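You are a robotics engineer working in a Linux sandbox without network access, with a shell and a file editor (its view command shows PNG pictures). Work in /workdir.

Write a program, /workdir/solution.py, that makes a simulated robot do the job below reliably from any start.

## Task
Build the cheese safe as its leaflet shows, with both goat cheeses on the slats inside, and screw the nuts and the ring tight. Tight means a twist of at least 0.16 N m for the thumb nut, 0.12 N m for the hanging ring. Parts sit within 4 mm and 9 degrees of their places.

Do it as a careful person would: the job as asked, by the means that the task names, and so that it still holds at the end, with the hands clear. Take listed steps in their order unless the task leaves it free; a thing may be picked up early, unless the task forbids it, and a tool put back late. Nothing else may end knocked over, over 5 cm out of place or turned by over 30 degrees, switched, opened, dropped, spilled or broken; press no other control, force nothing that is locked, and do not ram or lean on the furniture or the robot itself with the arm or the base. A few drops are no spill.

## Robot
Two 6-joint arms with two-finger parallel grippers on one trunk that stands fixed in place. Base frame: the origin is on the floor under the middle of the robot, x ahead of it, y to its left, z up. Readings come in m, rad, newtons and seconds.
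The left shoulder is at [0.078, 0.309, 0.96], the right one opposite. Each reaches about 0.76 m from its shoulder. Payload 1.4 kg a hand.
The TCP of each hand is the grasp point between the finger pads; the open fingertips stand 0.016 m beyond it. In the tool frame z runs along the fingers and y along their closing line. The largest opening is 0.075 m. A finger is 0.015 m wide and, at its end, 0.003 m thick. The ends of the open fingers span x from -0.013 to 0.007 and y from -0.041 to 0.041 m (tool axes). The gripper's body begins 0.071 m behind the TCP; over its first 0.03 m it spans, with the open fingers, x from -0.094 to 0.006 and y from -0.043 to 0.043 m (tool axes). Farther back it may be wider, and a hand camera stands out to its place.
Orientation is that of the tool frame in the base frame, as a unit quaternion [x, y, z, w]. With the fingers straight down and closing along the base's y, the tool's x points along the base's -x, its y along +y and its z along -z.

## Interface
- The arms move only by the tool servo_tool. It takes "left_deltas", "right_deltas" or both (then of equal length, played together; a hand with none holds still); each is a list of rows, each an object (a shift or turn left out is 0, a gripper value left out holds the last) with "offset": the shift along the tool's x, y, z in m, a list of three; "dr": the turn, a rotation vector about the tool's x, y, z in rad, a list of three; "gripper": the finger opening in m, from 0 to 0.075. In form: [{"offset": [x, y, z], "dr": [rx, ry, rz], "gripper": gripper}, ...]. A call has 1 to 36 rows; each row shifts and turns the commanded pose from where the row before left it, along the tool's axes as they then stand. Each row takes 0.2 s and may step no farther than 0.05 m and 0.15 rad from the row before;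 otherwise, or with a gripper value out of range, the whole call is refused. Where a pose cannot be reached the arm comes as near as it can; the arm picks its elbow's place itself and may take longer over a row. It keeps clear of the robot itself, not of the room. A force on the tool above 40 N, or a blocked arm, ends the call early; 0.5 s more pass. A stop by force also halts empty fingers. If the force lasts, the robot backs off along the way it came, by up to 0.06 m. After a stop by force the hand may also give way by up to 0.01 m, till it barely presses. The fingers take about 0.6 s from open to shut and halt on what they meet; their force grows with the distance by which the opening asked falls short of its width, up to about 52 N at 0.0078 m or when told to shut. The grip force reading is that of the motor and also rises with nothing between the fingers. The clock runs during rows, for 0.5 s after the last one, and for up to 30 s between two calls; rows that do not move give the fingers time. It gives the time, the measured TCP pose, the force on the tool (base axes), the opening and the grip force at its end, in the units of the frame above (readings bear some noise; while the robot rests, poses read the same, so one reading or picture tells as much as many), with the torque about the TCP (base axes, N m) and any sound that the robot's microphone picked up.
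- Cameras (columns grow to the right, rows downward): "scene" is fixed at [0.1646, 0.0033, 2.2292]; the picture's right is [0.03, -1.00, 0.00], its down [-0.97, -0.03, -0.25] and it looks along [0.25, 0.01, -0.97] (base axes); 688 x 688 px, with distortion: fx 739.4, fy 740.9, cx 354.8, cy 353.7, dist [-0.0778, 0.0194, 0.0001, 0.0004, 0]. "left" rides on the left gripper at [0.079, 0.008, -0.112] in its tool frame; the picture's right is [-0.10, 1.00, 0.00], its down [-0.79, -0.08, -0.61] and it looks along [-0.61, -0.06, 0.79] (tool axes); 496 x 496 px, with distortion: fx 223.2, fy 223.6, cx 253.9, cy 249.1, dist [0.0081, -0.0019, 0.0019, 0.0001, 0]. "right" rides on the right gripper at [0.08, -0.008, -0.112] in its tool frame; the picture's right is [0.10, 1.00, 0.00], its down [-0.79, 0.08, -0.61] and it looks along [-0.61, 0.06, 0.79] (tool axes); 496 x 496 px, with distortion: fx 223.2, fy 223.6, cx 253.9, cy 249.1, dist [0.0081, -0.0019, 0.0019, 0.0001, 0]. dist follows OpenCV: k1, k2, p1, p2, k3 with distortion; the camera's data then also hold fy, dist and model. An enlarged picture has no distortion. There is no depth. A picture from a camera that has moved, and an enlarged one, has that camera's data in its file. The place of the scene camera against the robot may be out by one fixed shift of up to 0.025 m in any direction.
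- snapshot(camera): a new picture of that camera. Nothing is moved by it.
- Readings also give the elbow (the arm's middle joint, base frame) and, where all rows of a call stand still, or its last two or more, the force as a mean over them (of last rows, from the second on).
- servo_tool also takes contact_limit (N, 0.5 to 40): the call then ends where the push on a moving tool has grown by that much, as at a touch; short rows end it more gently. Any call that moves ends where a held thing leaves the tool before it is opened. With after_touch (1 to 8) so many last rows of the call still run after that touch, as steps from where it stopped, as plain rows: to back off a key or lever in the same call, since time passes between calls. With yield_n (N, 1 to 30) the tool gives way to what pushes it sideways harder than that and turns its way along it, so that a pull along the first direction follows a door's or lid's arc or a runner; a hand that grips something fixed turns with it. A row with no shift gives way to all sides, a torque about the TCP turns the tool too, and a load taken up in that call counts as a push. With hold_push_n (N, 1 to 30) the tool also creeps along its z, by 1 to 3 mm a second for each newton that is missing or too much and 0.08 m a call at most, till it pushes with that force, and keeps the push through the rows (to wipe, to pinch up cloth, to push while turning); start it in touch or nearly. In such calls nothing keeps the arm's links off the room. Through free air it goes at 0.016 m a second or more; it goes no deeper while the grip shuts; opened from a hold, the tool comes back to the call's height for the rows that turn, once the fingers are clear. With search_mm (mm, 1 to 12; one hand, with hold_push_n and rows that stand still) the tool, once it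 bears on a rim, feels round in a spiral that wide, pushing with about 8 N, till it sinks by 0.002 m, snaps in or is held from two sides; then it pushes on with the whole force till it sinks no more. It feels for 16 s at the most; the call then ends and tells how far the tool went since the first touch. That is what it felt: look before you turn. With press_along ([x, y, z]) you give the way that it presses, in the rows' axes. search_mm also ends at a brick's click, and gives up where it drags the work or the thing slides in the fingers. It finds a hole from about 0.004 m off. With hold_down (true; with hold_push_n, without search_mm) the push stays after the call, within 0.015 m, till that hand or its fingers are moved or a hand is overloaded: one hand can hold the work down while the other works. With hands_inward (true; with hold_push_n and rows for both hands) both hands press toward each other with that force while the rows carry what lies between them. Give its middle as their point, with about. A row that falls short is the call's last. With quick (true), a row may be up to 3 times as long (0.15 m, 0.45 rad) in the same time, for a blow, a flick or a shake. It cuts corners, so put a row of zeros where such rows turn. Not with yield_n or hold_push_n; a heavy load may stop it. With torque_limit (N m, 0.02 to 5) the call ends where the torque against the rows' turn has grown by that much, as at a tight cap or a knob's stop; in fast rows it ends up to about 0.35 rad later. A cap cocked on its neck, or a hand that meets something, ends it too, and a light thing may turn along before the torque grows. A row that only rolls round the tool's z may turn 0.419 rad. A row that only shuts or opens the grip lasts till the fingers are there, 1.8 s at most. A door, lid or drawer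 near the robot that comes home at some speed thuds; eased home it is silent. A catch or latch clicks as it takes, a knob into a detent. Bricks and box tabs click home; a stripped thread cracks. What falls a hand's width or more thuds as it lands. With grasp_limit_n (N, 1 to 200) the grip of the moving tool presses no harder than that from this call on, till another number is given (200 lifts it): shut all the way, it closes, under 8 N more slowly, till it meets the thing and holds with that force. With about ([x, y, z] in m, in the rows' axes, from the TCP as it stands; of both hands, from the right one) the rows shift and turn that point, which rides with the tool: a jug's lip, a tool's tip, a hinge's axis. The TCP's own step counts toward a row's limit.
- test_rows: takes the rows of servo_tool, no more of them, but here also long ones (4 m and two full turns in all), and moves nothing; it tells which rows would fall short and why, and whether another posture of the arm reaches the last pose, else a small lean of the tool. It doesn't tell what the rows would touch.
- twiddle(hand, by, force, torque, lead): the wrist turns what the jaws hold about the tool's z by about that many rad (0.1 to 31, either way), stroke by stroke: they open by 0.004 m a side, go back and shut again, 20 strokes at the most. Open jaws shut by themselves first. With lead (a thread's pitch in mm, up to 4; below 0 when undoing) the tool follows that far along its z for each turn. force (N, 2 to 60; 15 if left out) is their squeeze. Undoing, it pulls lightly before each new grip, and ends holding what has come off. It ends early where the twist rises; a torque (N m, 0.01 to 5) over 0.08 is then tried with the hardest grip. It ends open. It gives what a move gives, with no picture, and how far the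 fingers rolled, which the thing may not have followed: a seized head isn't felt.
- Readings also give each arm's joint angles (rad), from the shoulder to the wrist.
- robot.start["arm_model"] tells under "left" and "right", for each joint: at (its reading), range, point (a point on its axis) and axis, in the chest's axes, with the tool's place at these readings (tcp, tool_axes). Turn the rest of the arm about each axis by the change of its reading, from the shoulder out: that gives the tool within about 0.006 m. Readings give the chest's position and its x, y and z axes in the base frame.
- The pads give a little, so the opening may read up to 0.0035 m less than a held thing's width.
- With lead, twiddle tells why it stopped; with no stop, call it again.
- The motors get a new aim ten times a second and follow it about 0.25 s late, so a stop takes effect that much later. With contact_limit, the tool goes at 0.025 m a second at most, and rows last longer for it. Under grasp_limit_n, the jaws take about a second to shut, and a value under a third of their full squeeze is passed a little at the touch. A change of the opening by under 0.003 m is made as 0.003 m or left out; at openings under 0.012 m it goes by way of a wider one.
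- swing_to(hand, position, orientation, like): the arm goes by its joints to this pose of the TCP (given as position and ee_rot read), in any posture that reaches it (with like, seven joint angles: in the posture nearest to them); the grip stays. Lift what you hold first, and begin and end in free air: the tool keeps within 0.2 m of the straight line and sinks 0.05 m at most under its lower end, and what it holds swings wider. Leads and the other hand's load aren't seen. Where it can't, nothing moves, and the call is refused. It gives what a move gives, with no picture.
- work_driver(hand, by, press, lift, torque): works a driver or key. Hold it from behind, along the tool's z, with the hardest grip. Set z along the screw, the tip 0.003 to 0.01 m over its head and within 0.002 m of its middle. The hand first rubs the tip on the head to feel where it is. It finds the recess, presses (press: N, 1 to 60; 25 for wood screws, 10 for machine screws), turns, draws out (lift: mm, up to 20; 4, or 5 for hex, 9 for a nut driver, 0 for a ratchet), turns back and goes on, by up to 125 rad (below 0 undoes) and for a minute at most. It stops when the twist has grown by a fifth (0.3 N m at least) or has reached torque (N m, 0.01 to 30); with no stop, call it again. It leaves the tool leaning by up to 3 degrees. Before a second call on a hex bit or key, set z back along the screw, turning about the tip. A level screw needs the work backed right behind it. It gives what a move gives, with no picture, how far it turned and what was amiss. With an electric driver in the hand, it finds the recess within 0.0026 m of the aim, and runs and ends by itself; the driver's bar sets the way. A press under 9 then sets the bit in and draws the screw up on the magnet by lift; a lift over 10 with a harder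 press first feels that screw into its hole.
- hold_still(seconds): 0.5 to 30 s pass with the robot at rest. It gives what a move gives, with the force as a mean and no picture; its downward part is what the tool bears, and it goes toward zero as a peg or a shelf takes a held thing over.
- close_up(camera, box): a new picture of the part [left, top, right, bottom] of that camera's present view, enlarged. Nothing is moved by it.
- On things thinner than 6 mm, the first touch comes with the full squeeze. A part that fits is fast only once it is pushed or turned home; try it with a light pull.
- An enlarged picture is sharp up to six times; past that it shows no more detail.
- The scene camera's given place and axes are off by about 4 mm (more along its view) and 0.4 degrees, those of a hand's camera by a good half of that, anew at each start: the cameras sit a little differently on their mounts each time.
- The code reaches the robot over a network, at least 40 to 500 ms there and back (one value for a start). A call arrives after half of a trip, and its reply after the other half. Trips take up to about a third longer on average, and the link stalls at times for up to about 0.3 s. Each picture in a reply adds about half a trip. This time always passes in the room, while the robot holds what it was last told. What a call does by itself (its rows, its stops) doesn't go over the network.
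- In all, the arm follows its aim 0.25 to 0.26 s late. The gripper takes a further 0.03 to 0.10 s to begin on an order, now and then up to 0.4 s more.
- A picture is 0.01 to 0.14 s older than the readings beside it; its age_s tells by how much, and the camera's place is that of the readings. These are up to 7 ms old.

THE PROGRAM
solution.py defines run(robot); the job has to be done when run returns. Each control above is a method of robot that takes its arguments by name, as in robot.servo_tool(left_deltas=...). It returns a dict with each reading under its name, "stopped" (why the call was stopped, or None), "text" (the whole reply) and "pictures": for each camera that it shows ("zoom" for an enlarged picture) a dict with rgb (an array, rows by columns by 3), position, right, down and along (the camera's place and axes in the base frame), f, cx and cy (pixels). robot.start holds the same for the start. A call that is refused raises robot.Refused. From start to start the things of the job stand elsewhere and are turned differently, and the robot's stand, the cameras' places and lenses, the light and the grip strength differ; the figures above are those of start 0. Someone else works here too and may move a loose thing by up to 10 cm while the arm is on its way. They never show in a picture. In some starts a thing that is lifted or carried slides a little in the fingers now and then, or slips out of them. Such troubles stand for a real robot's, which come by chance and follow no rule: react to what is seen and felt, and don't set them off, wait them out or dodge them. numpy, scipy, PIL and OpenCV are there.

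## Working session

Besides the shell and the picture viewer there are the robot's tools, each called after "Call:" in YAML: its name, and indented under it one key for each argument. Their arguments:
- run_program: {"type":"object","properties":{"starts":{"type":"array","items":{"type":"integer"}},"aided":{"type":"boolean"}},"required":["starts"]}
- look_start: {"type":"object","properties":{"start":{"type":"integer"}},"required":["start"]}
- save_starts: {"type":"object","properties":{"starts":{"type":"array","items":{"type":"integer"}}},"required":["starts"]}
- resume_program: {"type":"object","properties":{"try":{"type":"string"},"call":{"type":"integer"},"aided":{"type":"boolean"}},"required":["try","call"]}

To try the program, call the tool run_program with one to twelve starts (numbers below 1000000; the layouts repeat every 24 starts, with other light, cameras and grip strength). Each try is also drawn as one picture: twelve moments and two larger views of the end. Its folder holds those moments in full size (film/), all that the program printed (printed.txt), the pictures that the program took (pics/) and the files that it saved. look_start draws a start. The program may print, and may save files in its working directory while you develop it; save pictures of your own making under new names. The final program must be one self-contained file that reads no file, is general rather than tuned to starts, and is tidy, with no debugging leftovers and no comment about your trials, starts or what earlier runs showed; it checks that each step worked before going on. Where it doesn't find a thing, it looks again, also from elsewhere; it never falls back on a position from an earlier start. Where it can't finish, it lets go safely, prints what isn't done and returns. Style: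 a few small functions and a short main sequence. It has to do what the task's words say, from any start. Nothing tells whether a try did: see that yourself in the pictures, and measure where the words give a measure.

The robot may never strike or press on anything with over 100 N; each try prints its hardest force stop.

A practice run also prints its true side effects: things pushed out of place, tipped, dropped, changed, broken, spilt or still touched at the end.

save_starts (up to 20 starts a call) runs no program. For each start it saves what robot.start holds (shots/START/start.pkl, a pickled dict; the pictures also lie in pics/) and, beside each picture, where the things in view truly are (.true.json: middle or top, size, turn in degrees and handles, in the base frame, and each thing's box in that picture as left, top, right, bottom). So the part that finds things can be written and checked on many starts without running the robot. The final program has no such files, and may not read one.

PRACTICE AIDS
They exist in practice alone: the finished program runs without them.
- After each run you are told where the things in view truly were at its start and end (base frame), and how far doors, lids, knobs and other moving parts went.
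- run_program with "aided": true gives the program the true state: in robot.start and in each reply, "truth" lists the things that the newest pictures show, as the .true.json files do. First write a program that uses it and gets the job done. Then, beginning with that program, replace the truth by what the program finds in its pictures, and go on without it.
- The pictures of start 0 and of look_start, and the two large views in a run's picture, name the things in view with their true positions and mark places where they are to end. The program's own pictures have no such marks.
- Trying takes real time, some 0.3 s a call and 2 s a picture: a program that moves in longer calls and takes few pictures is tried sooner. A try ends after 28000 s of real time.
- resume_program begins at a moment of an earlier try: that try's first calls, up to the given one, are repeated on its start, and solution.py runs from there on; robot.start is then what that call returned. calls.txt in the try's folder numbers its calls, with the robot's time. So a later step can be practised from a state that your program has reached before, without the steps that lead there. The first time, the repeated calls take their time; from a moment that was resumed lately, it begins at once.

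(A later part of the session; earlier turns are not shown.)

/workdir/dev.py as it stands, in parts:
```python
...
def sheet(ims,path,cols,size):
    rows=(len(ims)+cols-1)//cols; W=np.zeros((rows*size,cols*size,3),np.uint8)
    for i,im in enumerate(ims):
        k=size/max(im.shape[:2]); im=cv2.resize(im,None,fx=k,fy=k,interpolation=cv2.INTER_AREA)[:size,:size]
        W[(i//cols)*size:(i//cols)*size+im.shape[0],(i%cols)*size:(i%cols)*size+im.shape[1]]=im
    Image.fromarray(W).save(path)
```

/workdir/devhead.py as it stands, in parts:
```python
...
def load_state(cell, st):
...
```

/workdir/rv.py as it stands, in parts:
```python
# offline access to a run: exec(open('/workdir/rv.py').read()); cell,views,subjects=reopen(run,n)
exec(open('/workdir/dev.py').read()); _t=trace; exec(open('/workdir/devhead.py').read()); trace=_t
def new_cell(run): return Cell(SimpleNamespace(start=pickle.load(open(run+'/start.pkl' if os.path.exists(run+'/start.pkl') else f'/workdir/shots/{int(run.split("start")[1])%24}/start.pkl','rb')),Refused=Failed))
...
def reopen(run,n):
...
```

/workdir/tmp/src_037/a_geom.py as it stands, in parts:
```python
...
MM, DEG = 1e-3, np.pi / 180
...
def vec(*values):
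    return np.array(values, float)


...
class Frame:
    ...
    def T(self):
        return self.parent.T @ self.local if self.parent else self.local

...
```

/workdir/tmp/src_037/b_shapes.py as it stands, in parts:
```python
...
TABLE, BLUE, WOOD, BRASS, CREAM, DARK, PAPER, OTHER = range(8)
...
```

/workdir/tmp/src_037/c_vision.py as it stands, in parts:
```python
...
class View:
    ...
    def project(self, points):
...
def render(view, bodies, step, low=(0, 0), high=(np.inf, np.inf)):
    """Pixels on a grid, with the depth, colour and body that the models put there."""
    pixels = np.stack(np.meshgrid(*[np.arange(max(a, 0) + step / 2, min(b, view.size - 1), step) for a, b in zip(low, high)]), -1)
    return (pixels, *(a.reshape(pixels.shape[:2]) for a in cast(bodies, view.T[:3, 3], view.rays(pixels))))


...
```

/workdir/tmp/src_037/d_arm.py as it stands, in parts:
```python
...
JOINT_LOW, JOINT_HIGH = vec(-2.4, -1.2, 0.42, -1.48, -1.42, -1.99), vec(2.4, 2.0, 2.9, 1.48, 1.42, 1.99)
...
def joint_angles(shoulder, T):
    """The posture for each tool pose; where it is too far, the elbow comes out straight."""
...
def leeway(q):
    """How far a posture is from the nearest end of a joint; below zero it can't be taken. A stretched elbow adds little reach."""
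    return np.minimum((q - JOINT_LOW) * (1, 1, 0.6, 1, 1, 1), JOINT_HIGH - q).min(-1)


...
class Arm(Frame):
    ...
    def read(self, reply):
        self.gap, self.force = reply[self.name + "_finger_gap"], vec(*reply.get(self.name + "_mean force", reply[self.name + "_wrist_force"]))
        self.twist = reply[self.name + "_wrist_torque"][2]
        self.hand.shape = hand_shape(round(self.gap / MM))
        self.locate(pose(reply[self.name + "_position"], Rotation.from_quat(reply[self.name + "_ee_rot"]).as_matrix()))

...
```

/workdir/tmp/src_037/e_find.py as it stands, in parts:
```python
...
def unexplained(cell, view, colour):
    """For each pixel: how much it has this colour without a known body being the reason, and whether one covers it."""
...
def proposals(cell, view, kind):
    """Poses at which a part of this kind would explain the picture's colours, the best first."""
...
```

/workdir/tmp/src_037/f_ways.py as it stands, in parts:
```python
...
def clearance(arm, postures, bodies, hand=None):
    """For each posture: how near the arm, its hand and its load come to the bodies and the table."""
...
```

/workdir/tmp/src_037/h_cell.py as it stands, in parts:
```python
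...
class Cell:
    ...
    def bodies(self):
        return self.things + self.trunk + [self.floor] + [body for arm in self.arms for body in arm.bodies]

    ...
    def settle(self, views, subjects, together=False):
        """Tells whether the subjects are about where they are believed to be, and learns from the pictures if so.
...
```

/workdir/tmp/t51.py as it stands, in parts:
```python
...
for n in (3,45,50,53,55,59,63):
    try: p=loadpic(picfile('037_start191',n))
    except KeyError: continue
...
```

View /workdir/tmp/a.png

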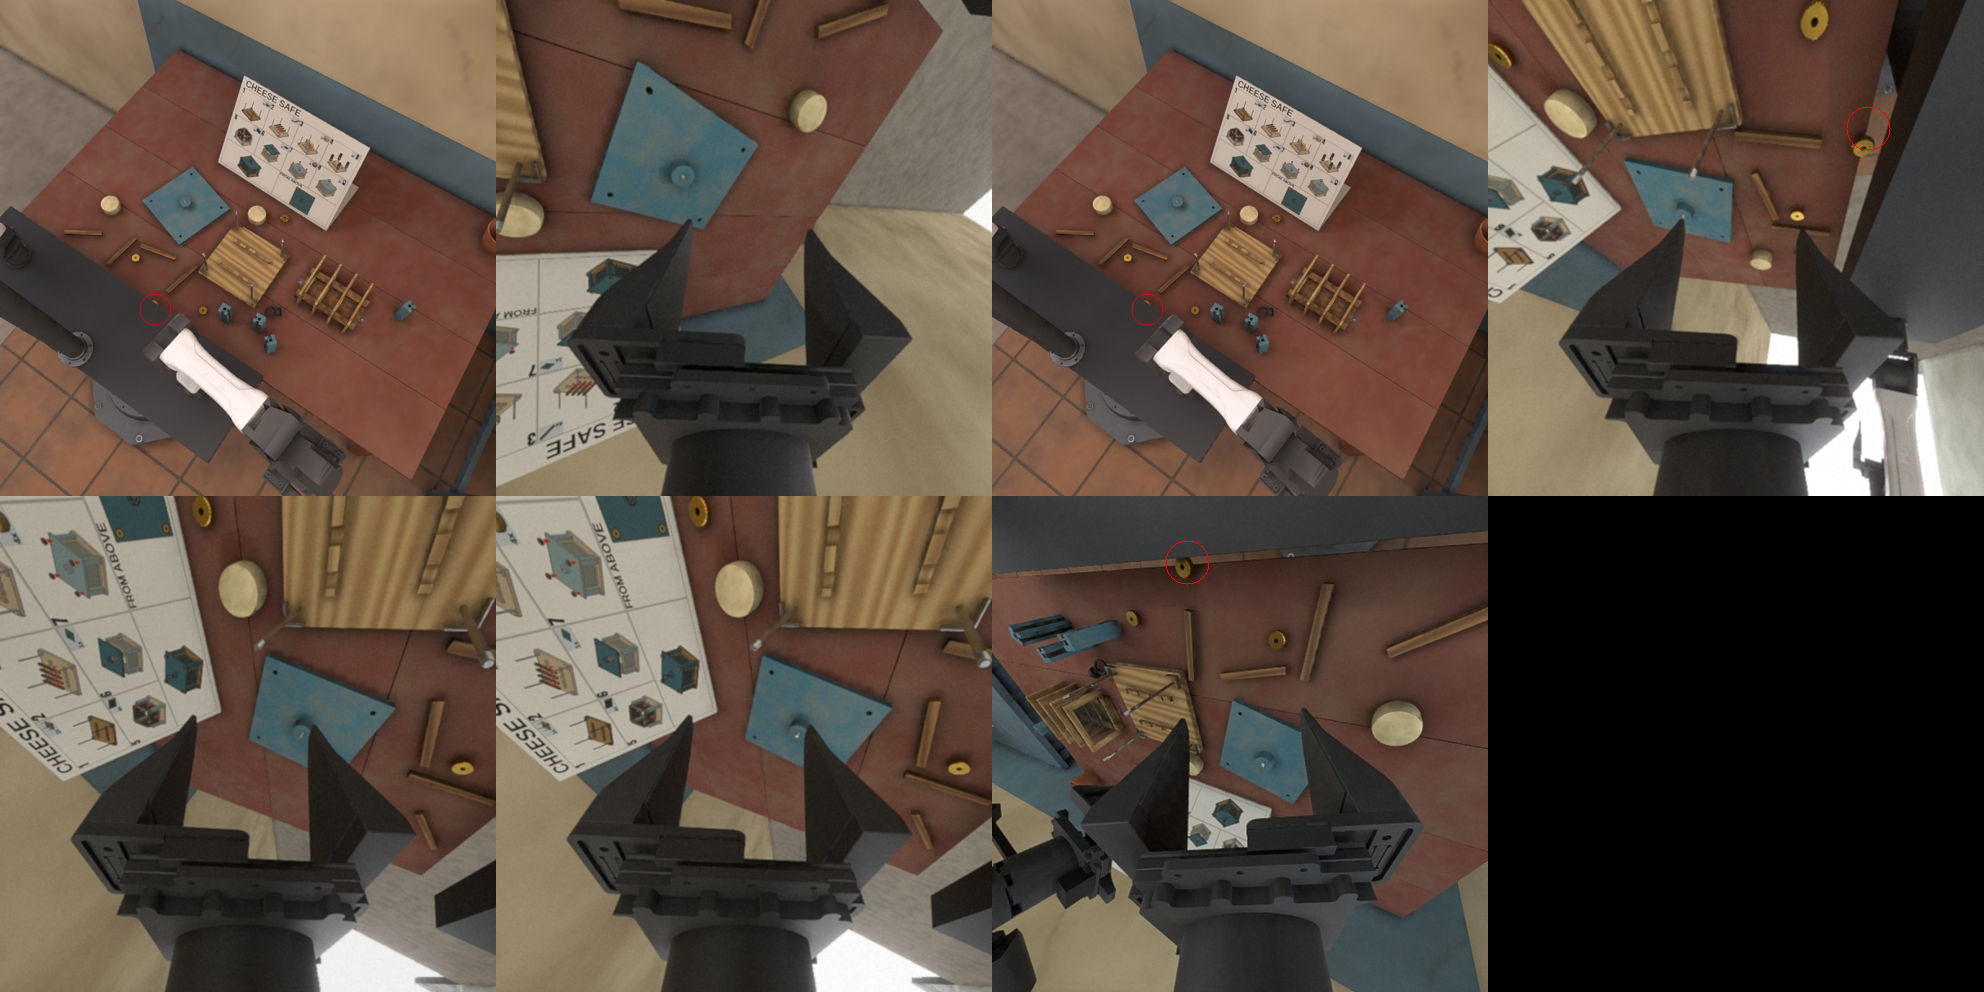

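```bash
cd /workdir; export OMP_NUM_THREADS=1; grep -n "TRUNK\|FLOOR" src/b_shapes.py; grep -n -A6 "^TRUNK" src/b_shapes.py; cat > tmp/t52.py <<'E'
exec(open('/workdir/rv.py').read())
ims=[]
for n in (53,63):
    cell,views,subs=reopen('037_start191',n); v=views[0]
    print(n,'edge',cell.edge,cell.settle(views,subs,together=True))
    like,cov=unexplained(cell,v,BRASS)
    u=v.project(vec(.172,-.053,.747)).astype(int).ravel()
    _,_,col,own=render(v,cell.bodies(),2)
    box=lambda a:cv2.resize(a[max(u[1]-50,0):u[1]+50,u[0]-50:u[0]+50],(400,400),interpolation=0)
    g=lambda a:np.uint8(np.clip(a,0,1)*255)[...,None].repeat(3,2)
    own=cv2.resize(own.astype(np.float32),(496,496),interpolation=0)
    print(np.unique(box(own)),[b.kind for b in cell.bodies()])
    ims+= [box(v.rgb),box(g(v.like[...,BRASS])),box(g(like)),box(g((own+1)/32))]
    print([(round(s,2),(T[:3,3]*1e3).round()) for s,T in proposals(cell,v,'nut')])
sheet(ims,'/workdir/tmp/a.png',4,400)
E
python3 tmp/t52.py; awk '$1>=63 && $1<=160' runs/037_start191/log.txt | grep -v "look [a-z+]* nut [-0-9.]*$\|look s [a-z]* [-0-9.]*$" | grep "confirm nut [1-9]\|confirm nut 0.[789]\|reloc\|step" | cut -c1-160
```

```text
259:TRUNK = [block_shape((-120, -430, 797), (162, 430, 856)), block_shape((5, 254, 856), (105, 346, 1020)),
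263:FLOOR = block_shape((-1000, -2000, -5), (5, 2000, 0.1), 1.0)
259:TRUNK = [block_shape((-120, -430, 797), (162, 430, 856)), block_shape((5, 254, 856), (105, 346, 1020)),
260-         block_shape((5, -346, 856), (105, -254, 1020)), block_shape((-33, -33, 856), (33, 33, 1300))]
261-WHOLE_SAFE = block_shape((-107, -107, 0), (107, 107, 152), 8 * MM)
262-KEPT_FREE = block_shape((-230, -140, 0), (230, 140, 1), 8 * MM)
263-FLOOR = block_shape((-1000, -2000, -5), (5, 2000, 0.1), 1.0)
264-
265-
53 edge 0.18300000000000008 True
[-1. 10. 18. 22.] ['roof', 'base', 'rack', 'leaflet', 'post', 'post', 'post', 'post', 'cheese', 'cheese', 'slat', 'slat', 'slat', 'slat', 'nut', 'nut', 'nut', 'ring', 'robot', 'robot', 'robot', 'robot', 'room', 'robot', 'robot', 'robot', 'robot', 'robot', 'robot', 'robot', 'robot']
[(np.float32(0.32), array([225., 131., 740.])), (np.float32(0.32), array([328., -87., 740.])), (np.float32(0.27), array([ 517., -106.,  740.])), (np.float32(0.27), array([297., 121., 740.])), (np.float32(0.26), array([ 508., -103.,  752.])), (np.float32(0.26), array([223., 121., 752.])), (np.float32(0.26), array([233., -66., 740.])), (np.float32(0.26), array([ 515., -114.,  752.])), (np.float32(0.25), array([223., 127., 752.])), (np.float32(0.25), array([209., 136., 752.])), (np.float32(0.25), array([225., 117., 752.])), (np.float32(0.25), array([333., -82., 752.]))]
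63 edge 0.18300000000000008 True
[-1. 10. 14. 18. 22.] ['roof', 'base', 'rack', 'leaflet', 'post', 'post', 'post', 'post', 'cheese', 'cheese', 'slat', 'slat', 'slat', 'slat', 'nut', 'nut', 'nut', 'ring', 'robot', 'robot', 'robot', 'robot', 'room', 'robot', 'robot', 'robot', 'robot', 'robot', 'robot', 'robot', 'robot']
[(np.float32(0.39), array([ 419., -513.,  740.])), (np.float32(0.36), array([ 420., -498.,  752.])), (np.float32(0.35), array([ 410., -515.,  752.])), (np.float32(0.33), array([ 419., -513.,  753.])), (np.float32(0.33), array([ 420., -504.,  752.])), (np.float32(0.33), array([ 402., -492.,  752.])), (np.float32(0.33), array([ 414., -495.,  752.])), (np.float32(0.32), array([ 414., -508.,  752.])), (np.float32(0.31), array([ 588., -134.,  740.])), (np.float32(0.31), array([ 595., -139.,  752.])), (np.float32(0.31), array([ 511., -385.,  740.])), (np.float32(0.3), array([ 499., -113.,  740.]))]
75 t133 r352 confirm nut 0.81
118 t200 r461 step first_survey ['slat']
118 t200 r461 step surveyed ['nut']
118 t200 r461 step bring_base ['slat']
118 t200 r466 step fetch_awkward ['slat']
118 t200 r466 step laid out [ 421.  -201.5  740.1]
139 t242 r529 step build ['slat']
```

View /workdir/tmp/a.png

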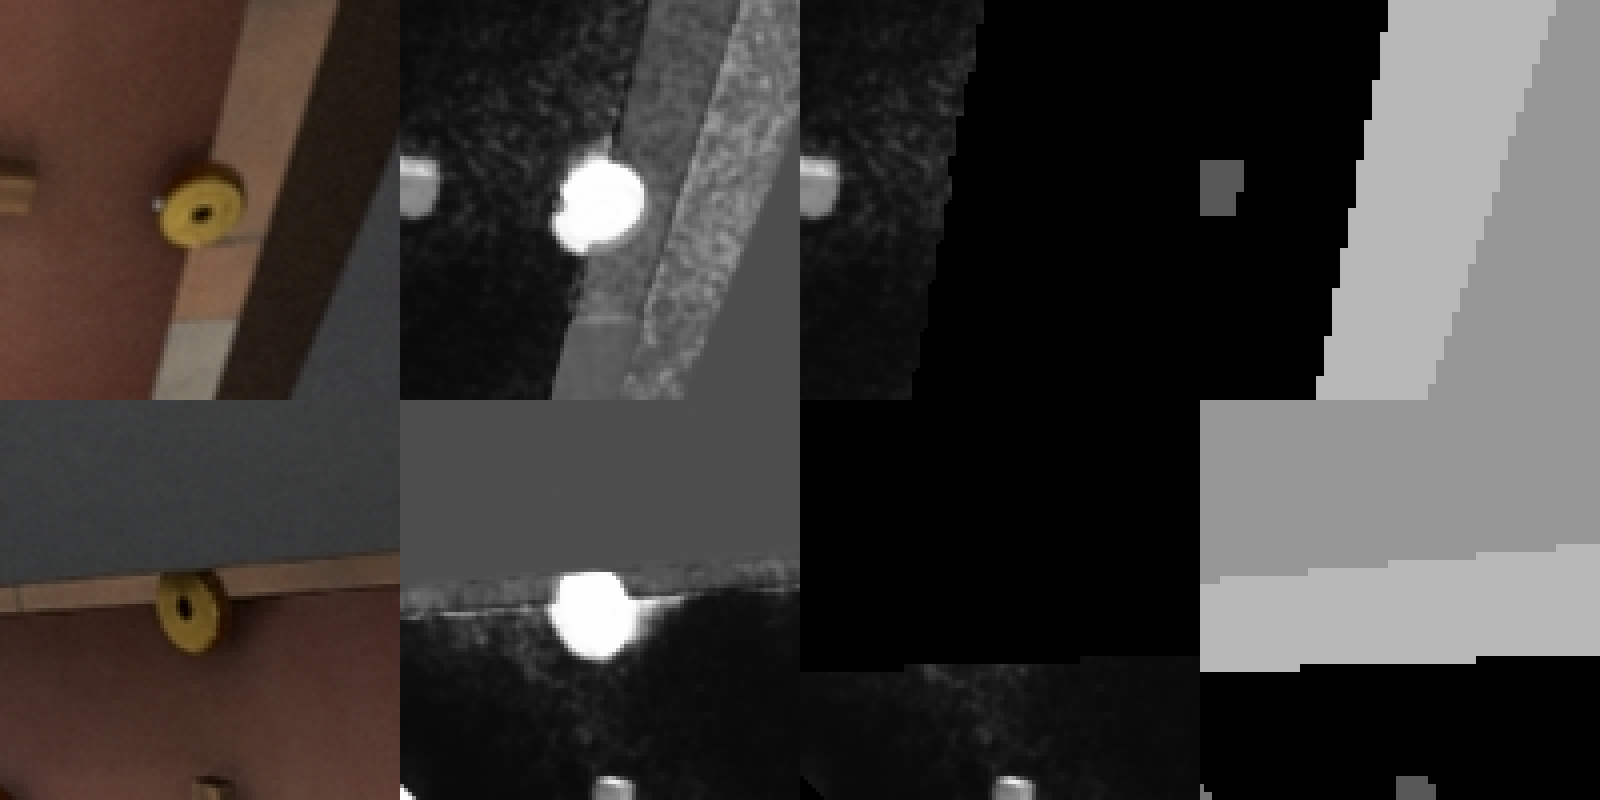

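```bash
cd /workdir; export OMP_NUM_THREADS=1; awk '$1>=1085 && $1<=1108' runs/037_start174/log.txt | cut -c1-260 | head -60; cat > tmp/t53.py <<'E'
exec(open('/workdir/tmp/t19.py').read().split("if __name__")[0])
import re
for f in sorted(glob.glob('/workdir/runs/037_start174/dbg/pre1[01][09]?.pkl')):
    n=int(re.findall(r'pre(\d+)',f)[0])
    if n<1090: continue
    s=pickle.load(open(f,'rb')); cell=new_cell('/workdir/runs/037_start174'); load_state(cell,s[0]); arm=cell.arms[1]
    ring=[b for b in cell.things if b.kind=='ring'][0]
    print(n,arm.p*1e3,'q',arm.q/DEG,'read',arm.read_q/DEG,'aim',joint_angles(arm.mount,arm.aim)/DEG,'lee %.2f'%leeway(arm.q),'ring',ring.p*1e3, 'pitch %.0f'%(np.arccos(-arm.T[2,2])/DEG))
    print('    ',[(b.kind,round(clearance(arm,arm.q[None],[b])[0]*1e3,1)) for b in cell.things+cell.trunk if clearance(arm,arm.q[None],[b])[0]<.02])
print(JOINT_LOW/DEG,JOINT_HIGH/DEG)
print([ (np.array(j['range'])/DEG).round(0) for j in cell.robot.start['arm_model']['right']['joints']] if 'joints' in cell.robot.start['arm_model']['right'] else cell.robot.start['arm_model']['right'].keys())
E
python3 tmp/t53.py
```

```text
1085 t2453 r3554 look r+l ring 1.72 base -1.00
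1085 t2453 r3554 line up [ 0.  -0.7  1.7 -0.2  0.1 -0.2]
1086 t2456 r3556 sent r3 F[4 1 0] g5.3 
1088 t2456 r3561 look r+l ring 1.70 base -1.00
1088 t2456 r3561 line up [-0.1 -0.9  0.9 -0.6  0.2 -0.2]
1089 t2458 r3563 sent r3 F[-2  0 -1] g5.3 
1091 t2458 r3565 look r+l ring 1.72 base -1.00
1091 t2458 r3565 line up [-0.2 -0.4  0.1 -0.5  0.2 -0.2]
1092 t2463 r3571 sent r16 F[-4 -1  1] g5.3 
1094 t2463 r3576 look r+l ring 1.73 base -1.00
1094 t2463 r3576 lowered ring 0.005 [ 0.1  1.   2.4  0.1 -0.2  0.1] [-3.7 -0.8  1.5]
1095 t2472 r3585 sent l32 F[0 1 1] g34.7 
1096 t2477 r3592 sent r21 F[-3 -2  3] g5.3 
1096 t2477 r3592 started 126
1097 t2478 r3592 sent r1 F[0 0 1] g17.3 
1098 t2479 r3593 sent r4 F[-4 -3 -2] g17.3 
1099 t2479 r3594 look r ring 1.67 base -1.00
1099 t2479 r3594 seated ring [   0.1    0.9    7.1   -0.2   -0.  -125.8]
1099 t2479 r3594 step build ['ring']
1099 t2479 r3596 strokes right 188 pitch 7.73
1100 t2483 r3598 sent r5 F[1 1 0] g48.3 
1101 t2483 r3599 look r ring 1.78 base -1.00
1101 t2483 r3599 line up [ 0.2  1.1 -1.  -0.4  0.1 -0.1]
1102 t2486 r3601 sent r5 F[-7 -8 29] g47.4 
1103 t2486 r3602 look r ring 1.08 base -1.00
1103 t2486 r3602 look r ring 1.76 base -1.00
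1103 t2486 r3602 shifted ring
1103 t2486 r3602 line up [ 0.4 25.5 24.2 -3.9 -1.  -0.1]
1104 t2488 r3605 sent r4 F[-4 -9 41] g48.1 stopped in row 4 (right hand): the force on the tool passed its limit at 43 N (the readings are from after the stop); the commanded pose is now the measured one
1104 t2488 r3605 trouble Failed('the right arm was stopped: stopped in row 4 (right hand): the force on the tool passed its limit at 43 N (the readings are from after the stop); the commanded pose is now the measured one')
1105 t2490 r3606 sent r1 F[-2 -4 16] g59.8 
1105 t2490 r3607 trouble Failed('the right arm does not reach that far')
1106 t2491 r3608 sent r1 F[-3 -4 17] g71.3 
1106 t2491 r3608 trouble Failed('the right arm does not reach that far')
1107 t2492 r3610 sent r1 F[-4 -6 16] g74.5 
1107 t2492 r3610 trouble Failed('the right arm does not reach that far')
1108 t2493 r3611 sent r1 F[-4 -6 16] g74.5 
1108 t2493 r3611 trouble Failed('the right arm does not reach that far')
1091 [ 466.  -105.   946.6] q [ 24.7  29.8  74.   60.8 -17.2 -48. ] read [ 24.2  29.5  74.3  56.3 -18.8 -49.3] aim [ 24.1  29.5  74.3  56.4 -18.9 -49.2] lee 0.42 ring [ 466.4 -104.   899.5] pitch 23
     [('roof', np.float64(2.2)), ('ring', np.float64(-1.6))]
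1094 [ 467.5 -105.2  943. ] q [ 24.5  29.9  74.6  59.9 -17.4 -47.9] read [ 23.9  29.7  75.   55.4 -19.  -49.2] aim [ 24.   29.7  75.2  55.4 -19.1 -49.1] lee 0.43 ring [ 467.9 -104.1  895.9] pitch 23
     [('roof', np.float64(-1.5)), ('ring', np.float64(-1.6))]
1099 [ 464.8 -104.7  971.9] q [30.5 38.1 54.4 84.  23.3 81. ] read [30.1 37.9 54.7 79.6 22.  79.7] aim [30.  37.8 54.7 79.5 22.  79.6] lee 0.01 ring [ 466.1 -103.4  895. ] pitch 24
     [('ring', np.float64(10.3))]
1101 [ 430.3 -121.5  976.9] q [24.2 31.2 64.3 83.2  7.2 74.3] read [23.8 31.  64.6 78.8  5.8 73.1] aim [23.7 30.9 64.5 78.7  5.7 72.9] lee 0.03 ring [ 467.  -103.7  896.1] pitch 7
     [('ring', np.float64(18.0))]
1103 [ 444.2 -113.9  951.4] q [24.3 39.5 56.8 86.   7.1 73.6] read [24.  39.3 57.1 81.6  5.7 72.4] aim [24.1 41.  58.  75.1  5.5 73.1] lee -0.02 ring [ 467.  -103.6  896. ] pitch 8
     [('ring', np.float64(-2.1))]
[-137.5  -68.8   24.1  -84.8  -81.4 -114. ] [137.5 114.6 166.2  84.8  81.4 114. ]
dict_keys(['at', 'range', 'point', 'axis', 'slides', 'tcp', 'tool_axes'])
```

```bash
cd /workdir; grep "trouble\|leg \|thud\|step \|gone\|lowered\| end " runs/037_start177/log.txt | awk '$1>1106' | cut -c1-150 | head -40; grep -n -B1 -A4 "def way_from" src/*.py; grep -n "def merit" -A26 src/c_vision.py;  ./dbg.sh 037_start177 3 1118 1121
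```

```text
1118 t2319 r3906 gone panel [ 619.9 -444.9  743.5]
1138 t2374 r3954 held leg panel right 1.9 True 0
1155 t2430 r4022 lowered panel 0.094 [ 0.3 -0.1  5.6  0.2  0.7 -0.1] [-0.3 -0.8  2.5]
1164 t2442 r4035 lowered panel 0.094 [-1.  -0.3  5.5  0.   0.8  0.2] [0.4 0.7 3. ]
1173 t2454 r4048 lowered panel 0.094 [-0.7  1.1  5.8  0.1  0.8 -0.2] [-1.3 -3.1  1.3]
1185 t2469 r4065 lowered panel 0.094 [ 1.6  0.1  6.3  0.6  0.  -0.1] [-1.2 -2.7  1.3]
1191 t2478 r4075 lowered panel 0.094 [0.2 0.7 5.8 0.3 0.5 0.2] [-1.4 -2.8  1.7]
1197 t2487 r4086 lowered panel 0.094 [0.8 0.6 6.3 0.5 0.2 0.1] [-1.1 -3.5  2.5]
1197 t2487 r4086 trouble Failed('the panel does not go in')
1225 t2563 r4166 held leg panel right 0.3 False 0
1231 t2572 r4175 lowered panel 0.008 [-0.8 -0.6 -0.3  0.2  0.   0. ] [ 2.4  0.2 -1.9]
1235 t2577 r4178 step build ['panel']
1235 t2577 r4178 leg panel right True 1.8 pitch 30 30
1254 t2614 r4211 lowered panel 0.094 [-1.3  1.   6.3 -0.1 -0.   1. ] [-3.5 -4.1  5.2]
1267 t2632 r4230 lowered panel 0.094 [ 1.8 -0.4  6.6  0.3 -0.3  0.4] [0.2 1.3 9.1]
1276 t2644 r4245 lowered panel 0.094 [ 0.3 -0.1  7.2  0.4 -0.8  0.4] [-2.2 -3.9  5.5]
1285 t2657 r4260 lowered panel 0.094 [-0.5  0.8  1.1  0.2 -0.5  0.1] [-1.4 -2.4 -0.8]
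1288 t2662 r4266 lowered panel 0.05 [-0.9 -1.2  0.4  0.1  0.3 -0.8] [-0.3  0.1  1.1]
1291 t2666 r4274 lowered panel -0.001 [-0.1 -0.3 13.5 -0.3  1.7  0.6] [-3.   0.7 17.9]
1306 t2684 r4354 trouble Failed('the panel is not where it should be')
1320 t2756 r4418 gone panel [ 619.8 -444.8  742.3]
1329 t2776 r4434 held leg panel right 3.7 True 0
1346 t2807 r4463 lowered panel 0.094 [-0.4  0.7  1.5  0.2 -0.5  0.4] [-0.9 -1.9 -0.9]
1349 t2811 r4469 lowered panel 0.05 [-1.2 -0.4  1.   0.2  0.   0.2] [-0.3  0.   0.8]
1352 t2815 r4475 lowered panel -0.001 [ 0.9  0.4 12.7  0.   1.6  0.7] [-5.6 -1.9 15.2]
1364 t2832 r4499 lowered panel -0.001 [-0.7 -0.3 11.7 -0.1  2.7  0.2] [-3.3  0.3 10.8]
1373 t2846 r4519 lowered panel -0.001 [-0.3 -0.6 12.2 -0.1  2.6  0. ] [-6.8 -4.3  9.5]
1379 t2854 r4528 trouble Failed('the panel has turned too far between the fingers')
1409 t2943 r4624 held leg panel right 0.2 False 0
1415 t2959 r4651 lowered panel 0.008 [-13.3 -92.6  27.7 -20.4   2.7  -5.2] [ -6.6 -11.    5.1]
1428 t2991 r4679 lowered panel 0.008 [ 3.5  1.9  1.5 -0.  -0.3  0.1] [-2.4 -0.3  1.7]
1433 t2996 r4683 trouble Failed('the panel is not where it should be')
1441 t3004 r4695 gone panel [ 631.6 -344.4  746.6]
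1552 t3203 r4867 trouble Failed('a panel is not found')
1657 t3395 r5033 trouble Failed('a panel is not found')
1794 t3612 r5222 trouble Failed('a panel is not found')
1928 t3860 r5440 trouble Failed('a panel is not found')
2073 t4086 r5650 trouble Failed('a panel is not found')
    trace("trouble", repr(trouble))
    if tag == 'trouble' and (len(DEV.troubles) > 22 or DEV.troubles[-5:] == [a[0]] * 5): raise RuntimeError('dev abort')
src/b_shapes.py-273-
src/b_shapes.py:274:    def way_from(self, local):
src/b_shapes.py-275-        """How far its farthest corner has moved from an earlier place on its parent."""
src/b_shapes.py-276-        return np.linalg.norm(carry(self.local - local, self.shape.corners), axis=1).max()
src/b_shapes.py-277-
src/b_shapes.py-278-
267:def merit(pairs, views, body, bodies):
268-    """From 0 to 2: how well a body's edges and colours fit the pictures; None if it is hidden. In shade, good edges stand in for the colours."""
269-    share, count = agreement(pairs, body)
270-    likes = [like for view in views if (like := likeness(view, body, bodies)) is not None]
271-    return share + max(*likes, 0.6 * share) if likes and count >= 10 else None
272-
273-
274-def read_grooves(belief, view, post, bodies):
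275-    """Gathers on which faces a post is grooved, by where it isn't blue. Tells whether its model had to be turned."""
276-    spots = [(13, z) for z in range(12, 90, 15)] + [(10, -0.1), (10, 100.1)] * 2
277-    probes = np.array([[(x, y, z) for y in (0, -8.5, 8.5)] for x, z in spots]) * MM
278-    points = np.array([carry(post.T @ turn(k * np.pi / 2 * EZ), probes) for k in range(4)]).reshape(-1, 3)
279-    origin, pixels = view.T[:3, 3], view.project(points)
280-    seen = view.inside(pixels, 3) & (cast(bodies, origin, unit(points - origin))[0] > np.linalg.norm(points - origin, axis=1) - MM)
281-    blue = view.colours(view.sample(pixels[None]))[0, :, BLUE].reshape(4, -1, 3)
282-    flanks, pixels = blue[..., 1:].min(-1), pixels.reshape(4, -1, 3, 2)
283-    weight = seen.reshape(4, -1, 3).all(-1) * np.clip(np.linalg.norm(pixels[:, :, 1] - pixels[:, :, 2], axis=-1) / 15 - 0.6, 0, 1)
284-    post.grooves = 0.9 * post.grooves + (weight * (flanks > 0.35) * np.clip(0.7 * flanks - blue[..., 0], -0.25, 0.25)).sum(1)
285-    first = (post.grooves + np.roll(post.grooves, -1) + (0.05, 0, 0, 0)).argmax()
286-    post.grooves = np.roll(post.grooves, -first)
287-    belief.relabel(post, turn(first * np.pi / 2 * EZ))
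288-    return first != 0
289-
290-
291-def colour_fit(view, targets, bodies, cells=124):
292-    """A function that tells, for small motions of the targets, how well their colours would then fit the picture."""
293-    points, colours, _ = coloured_points(view, bodies, targets)
```

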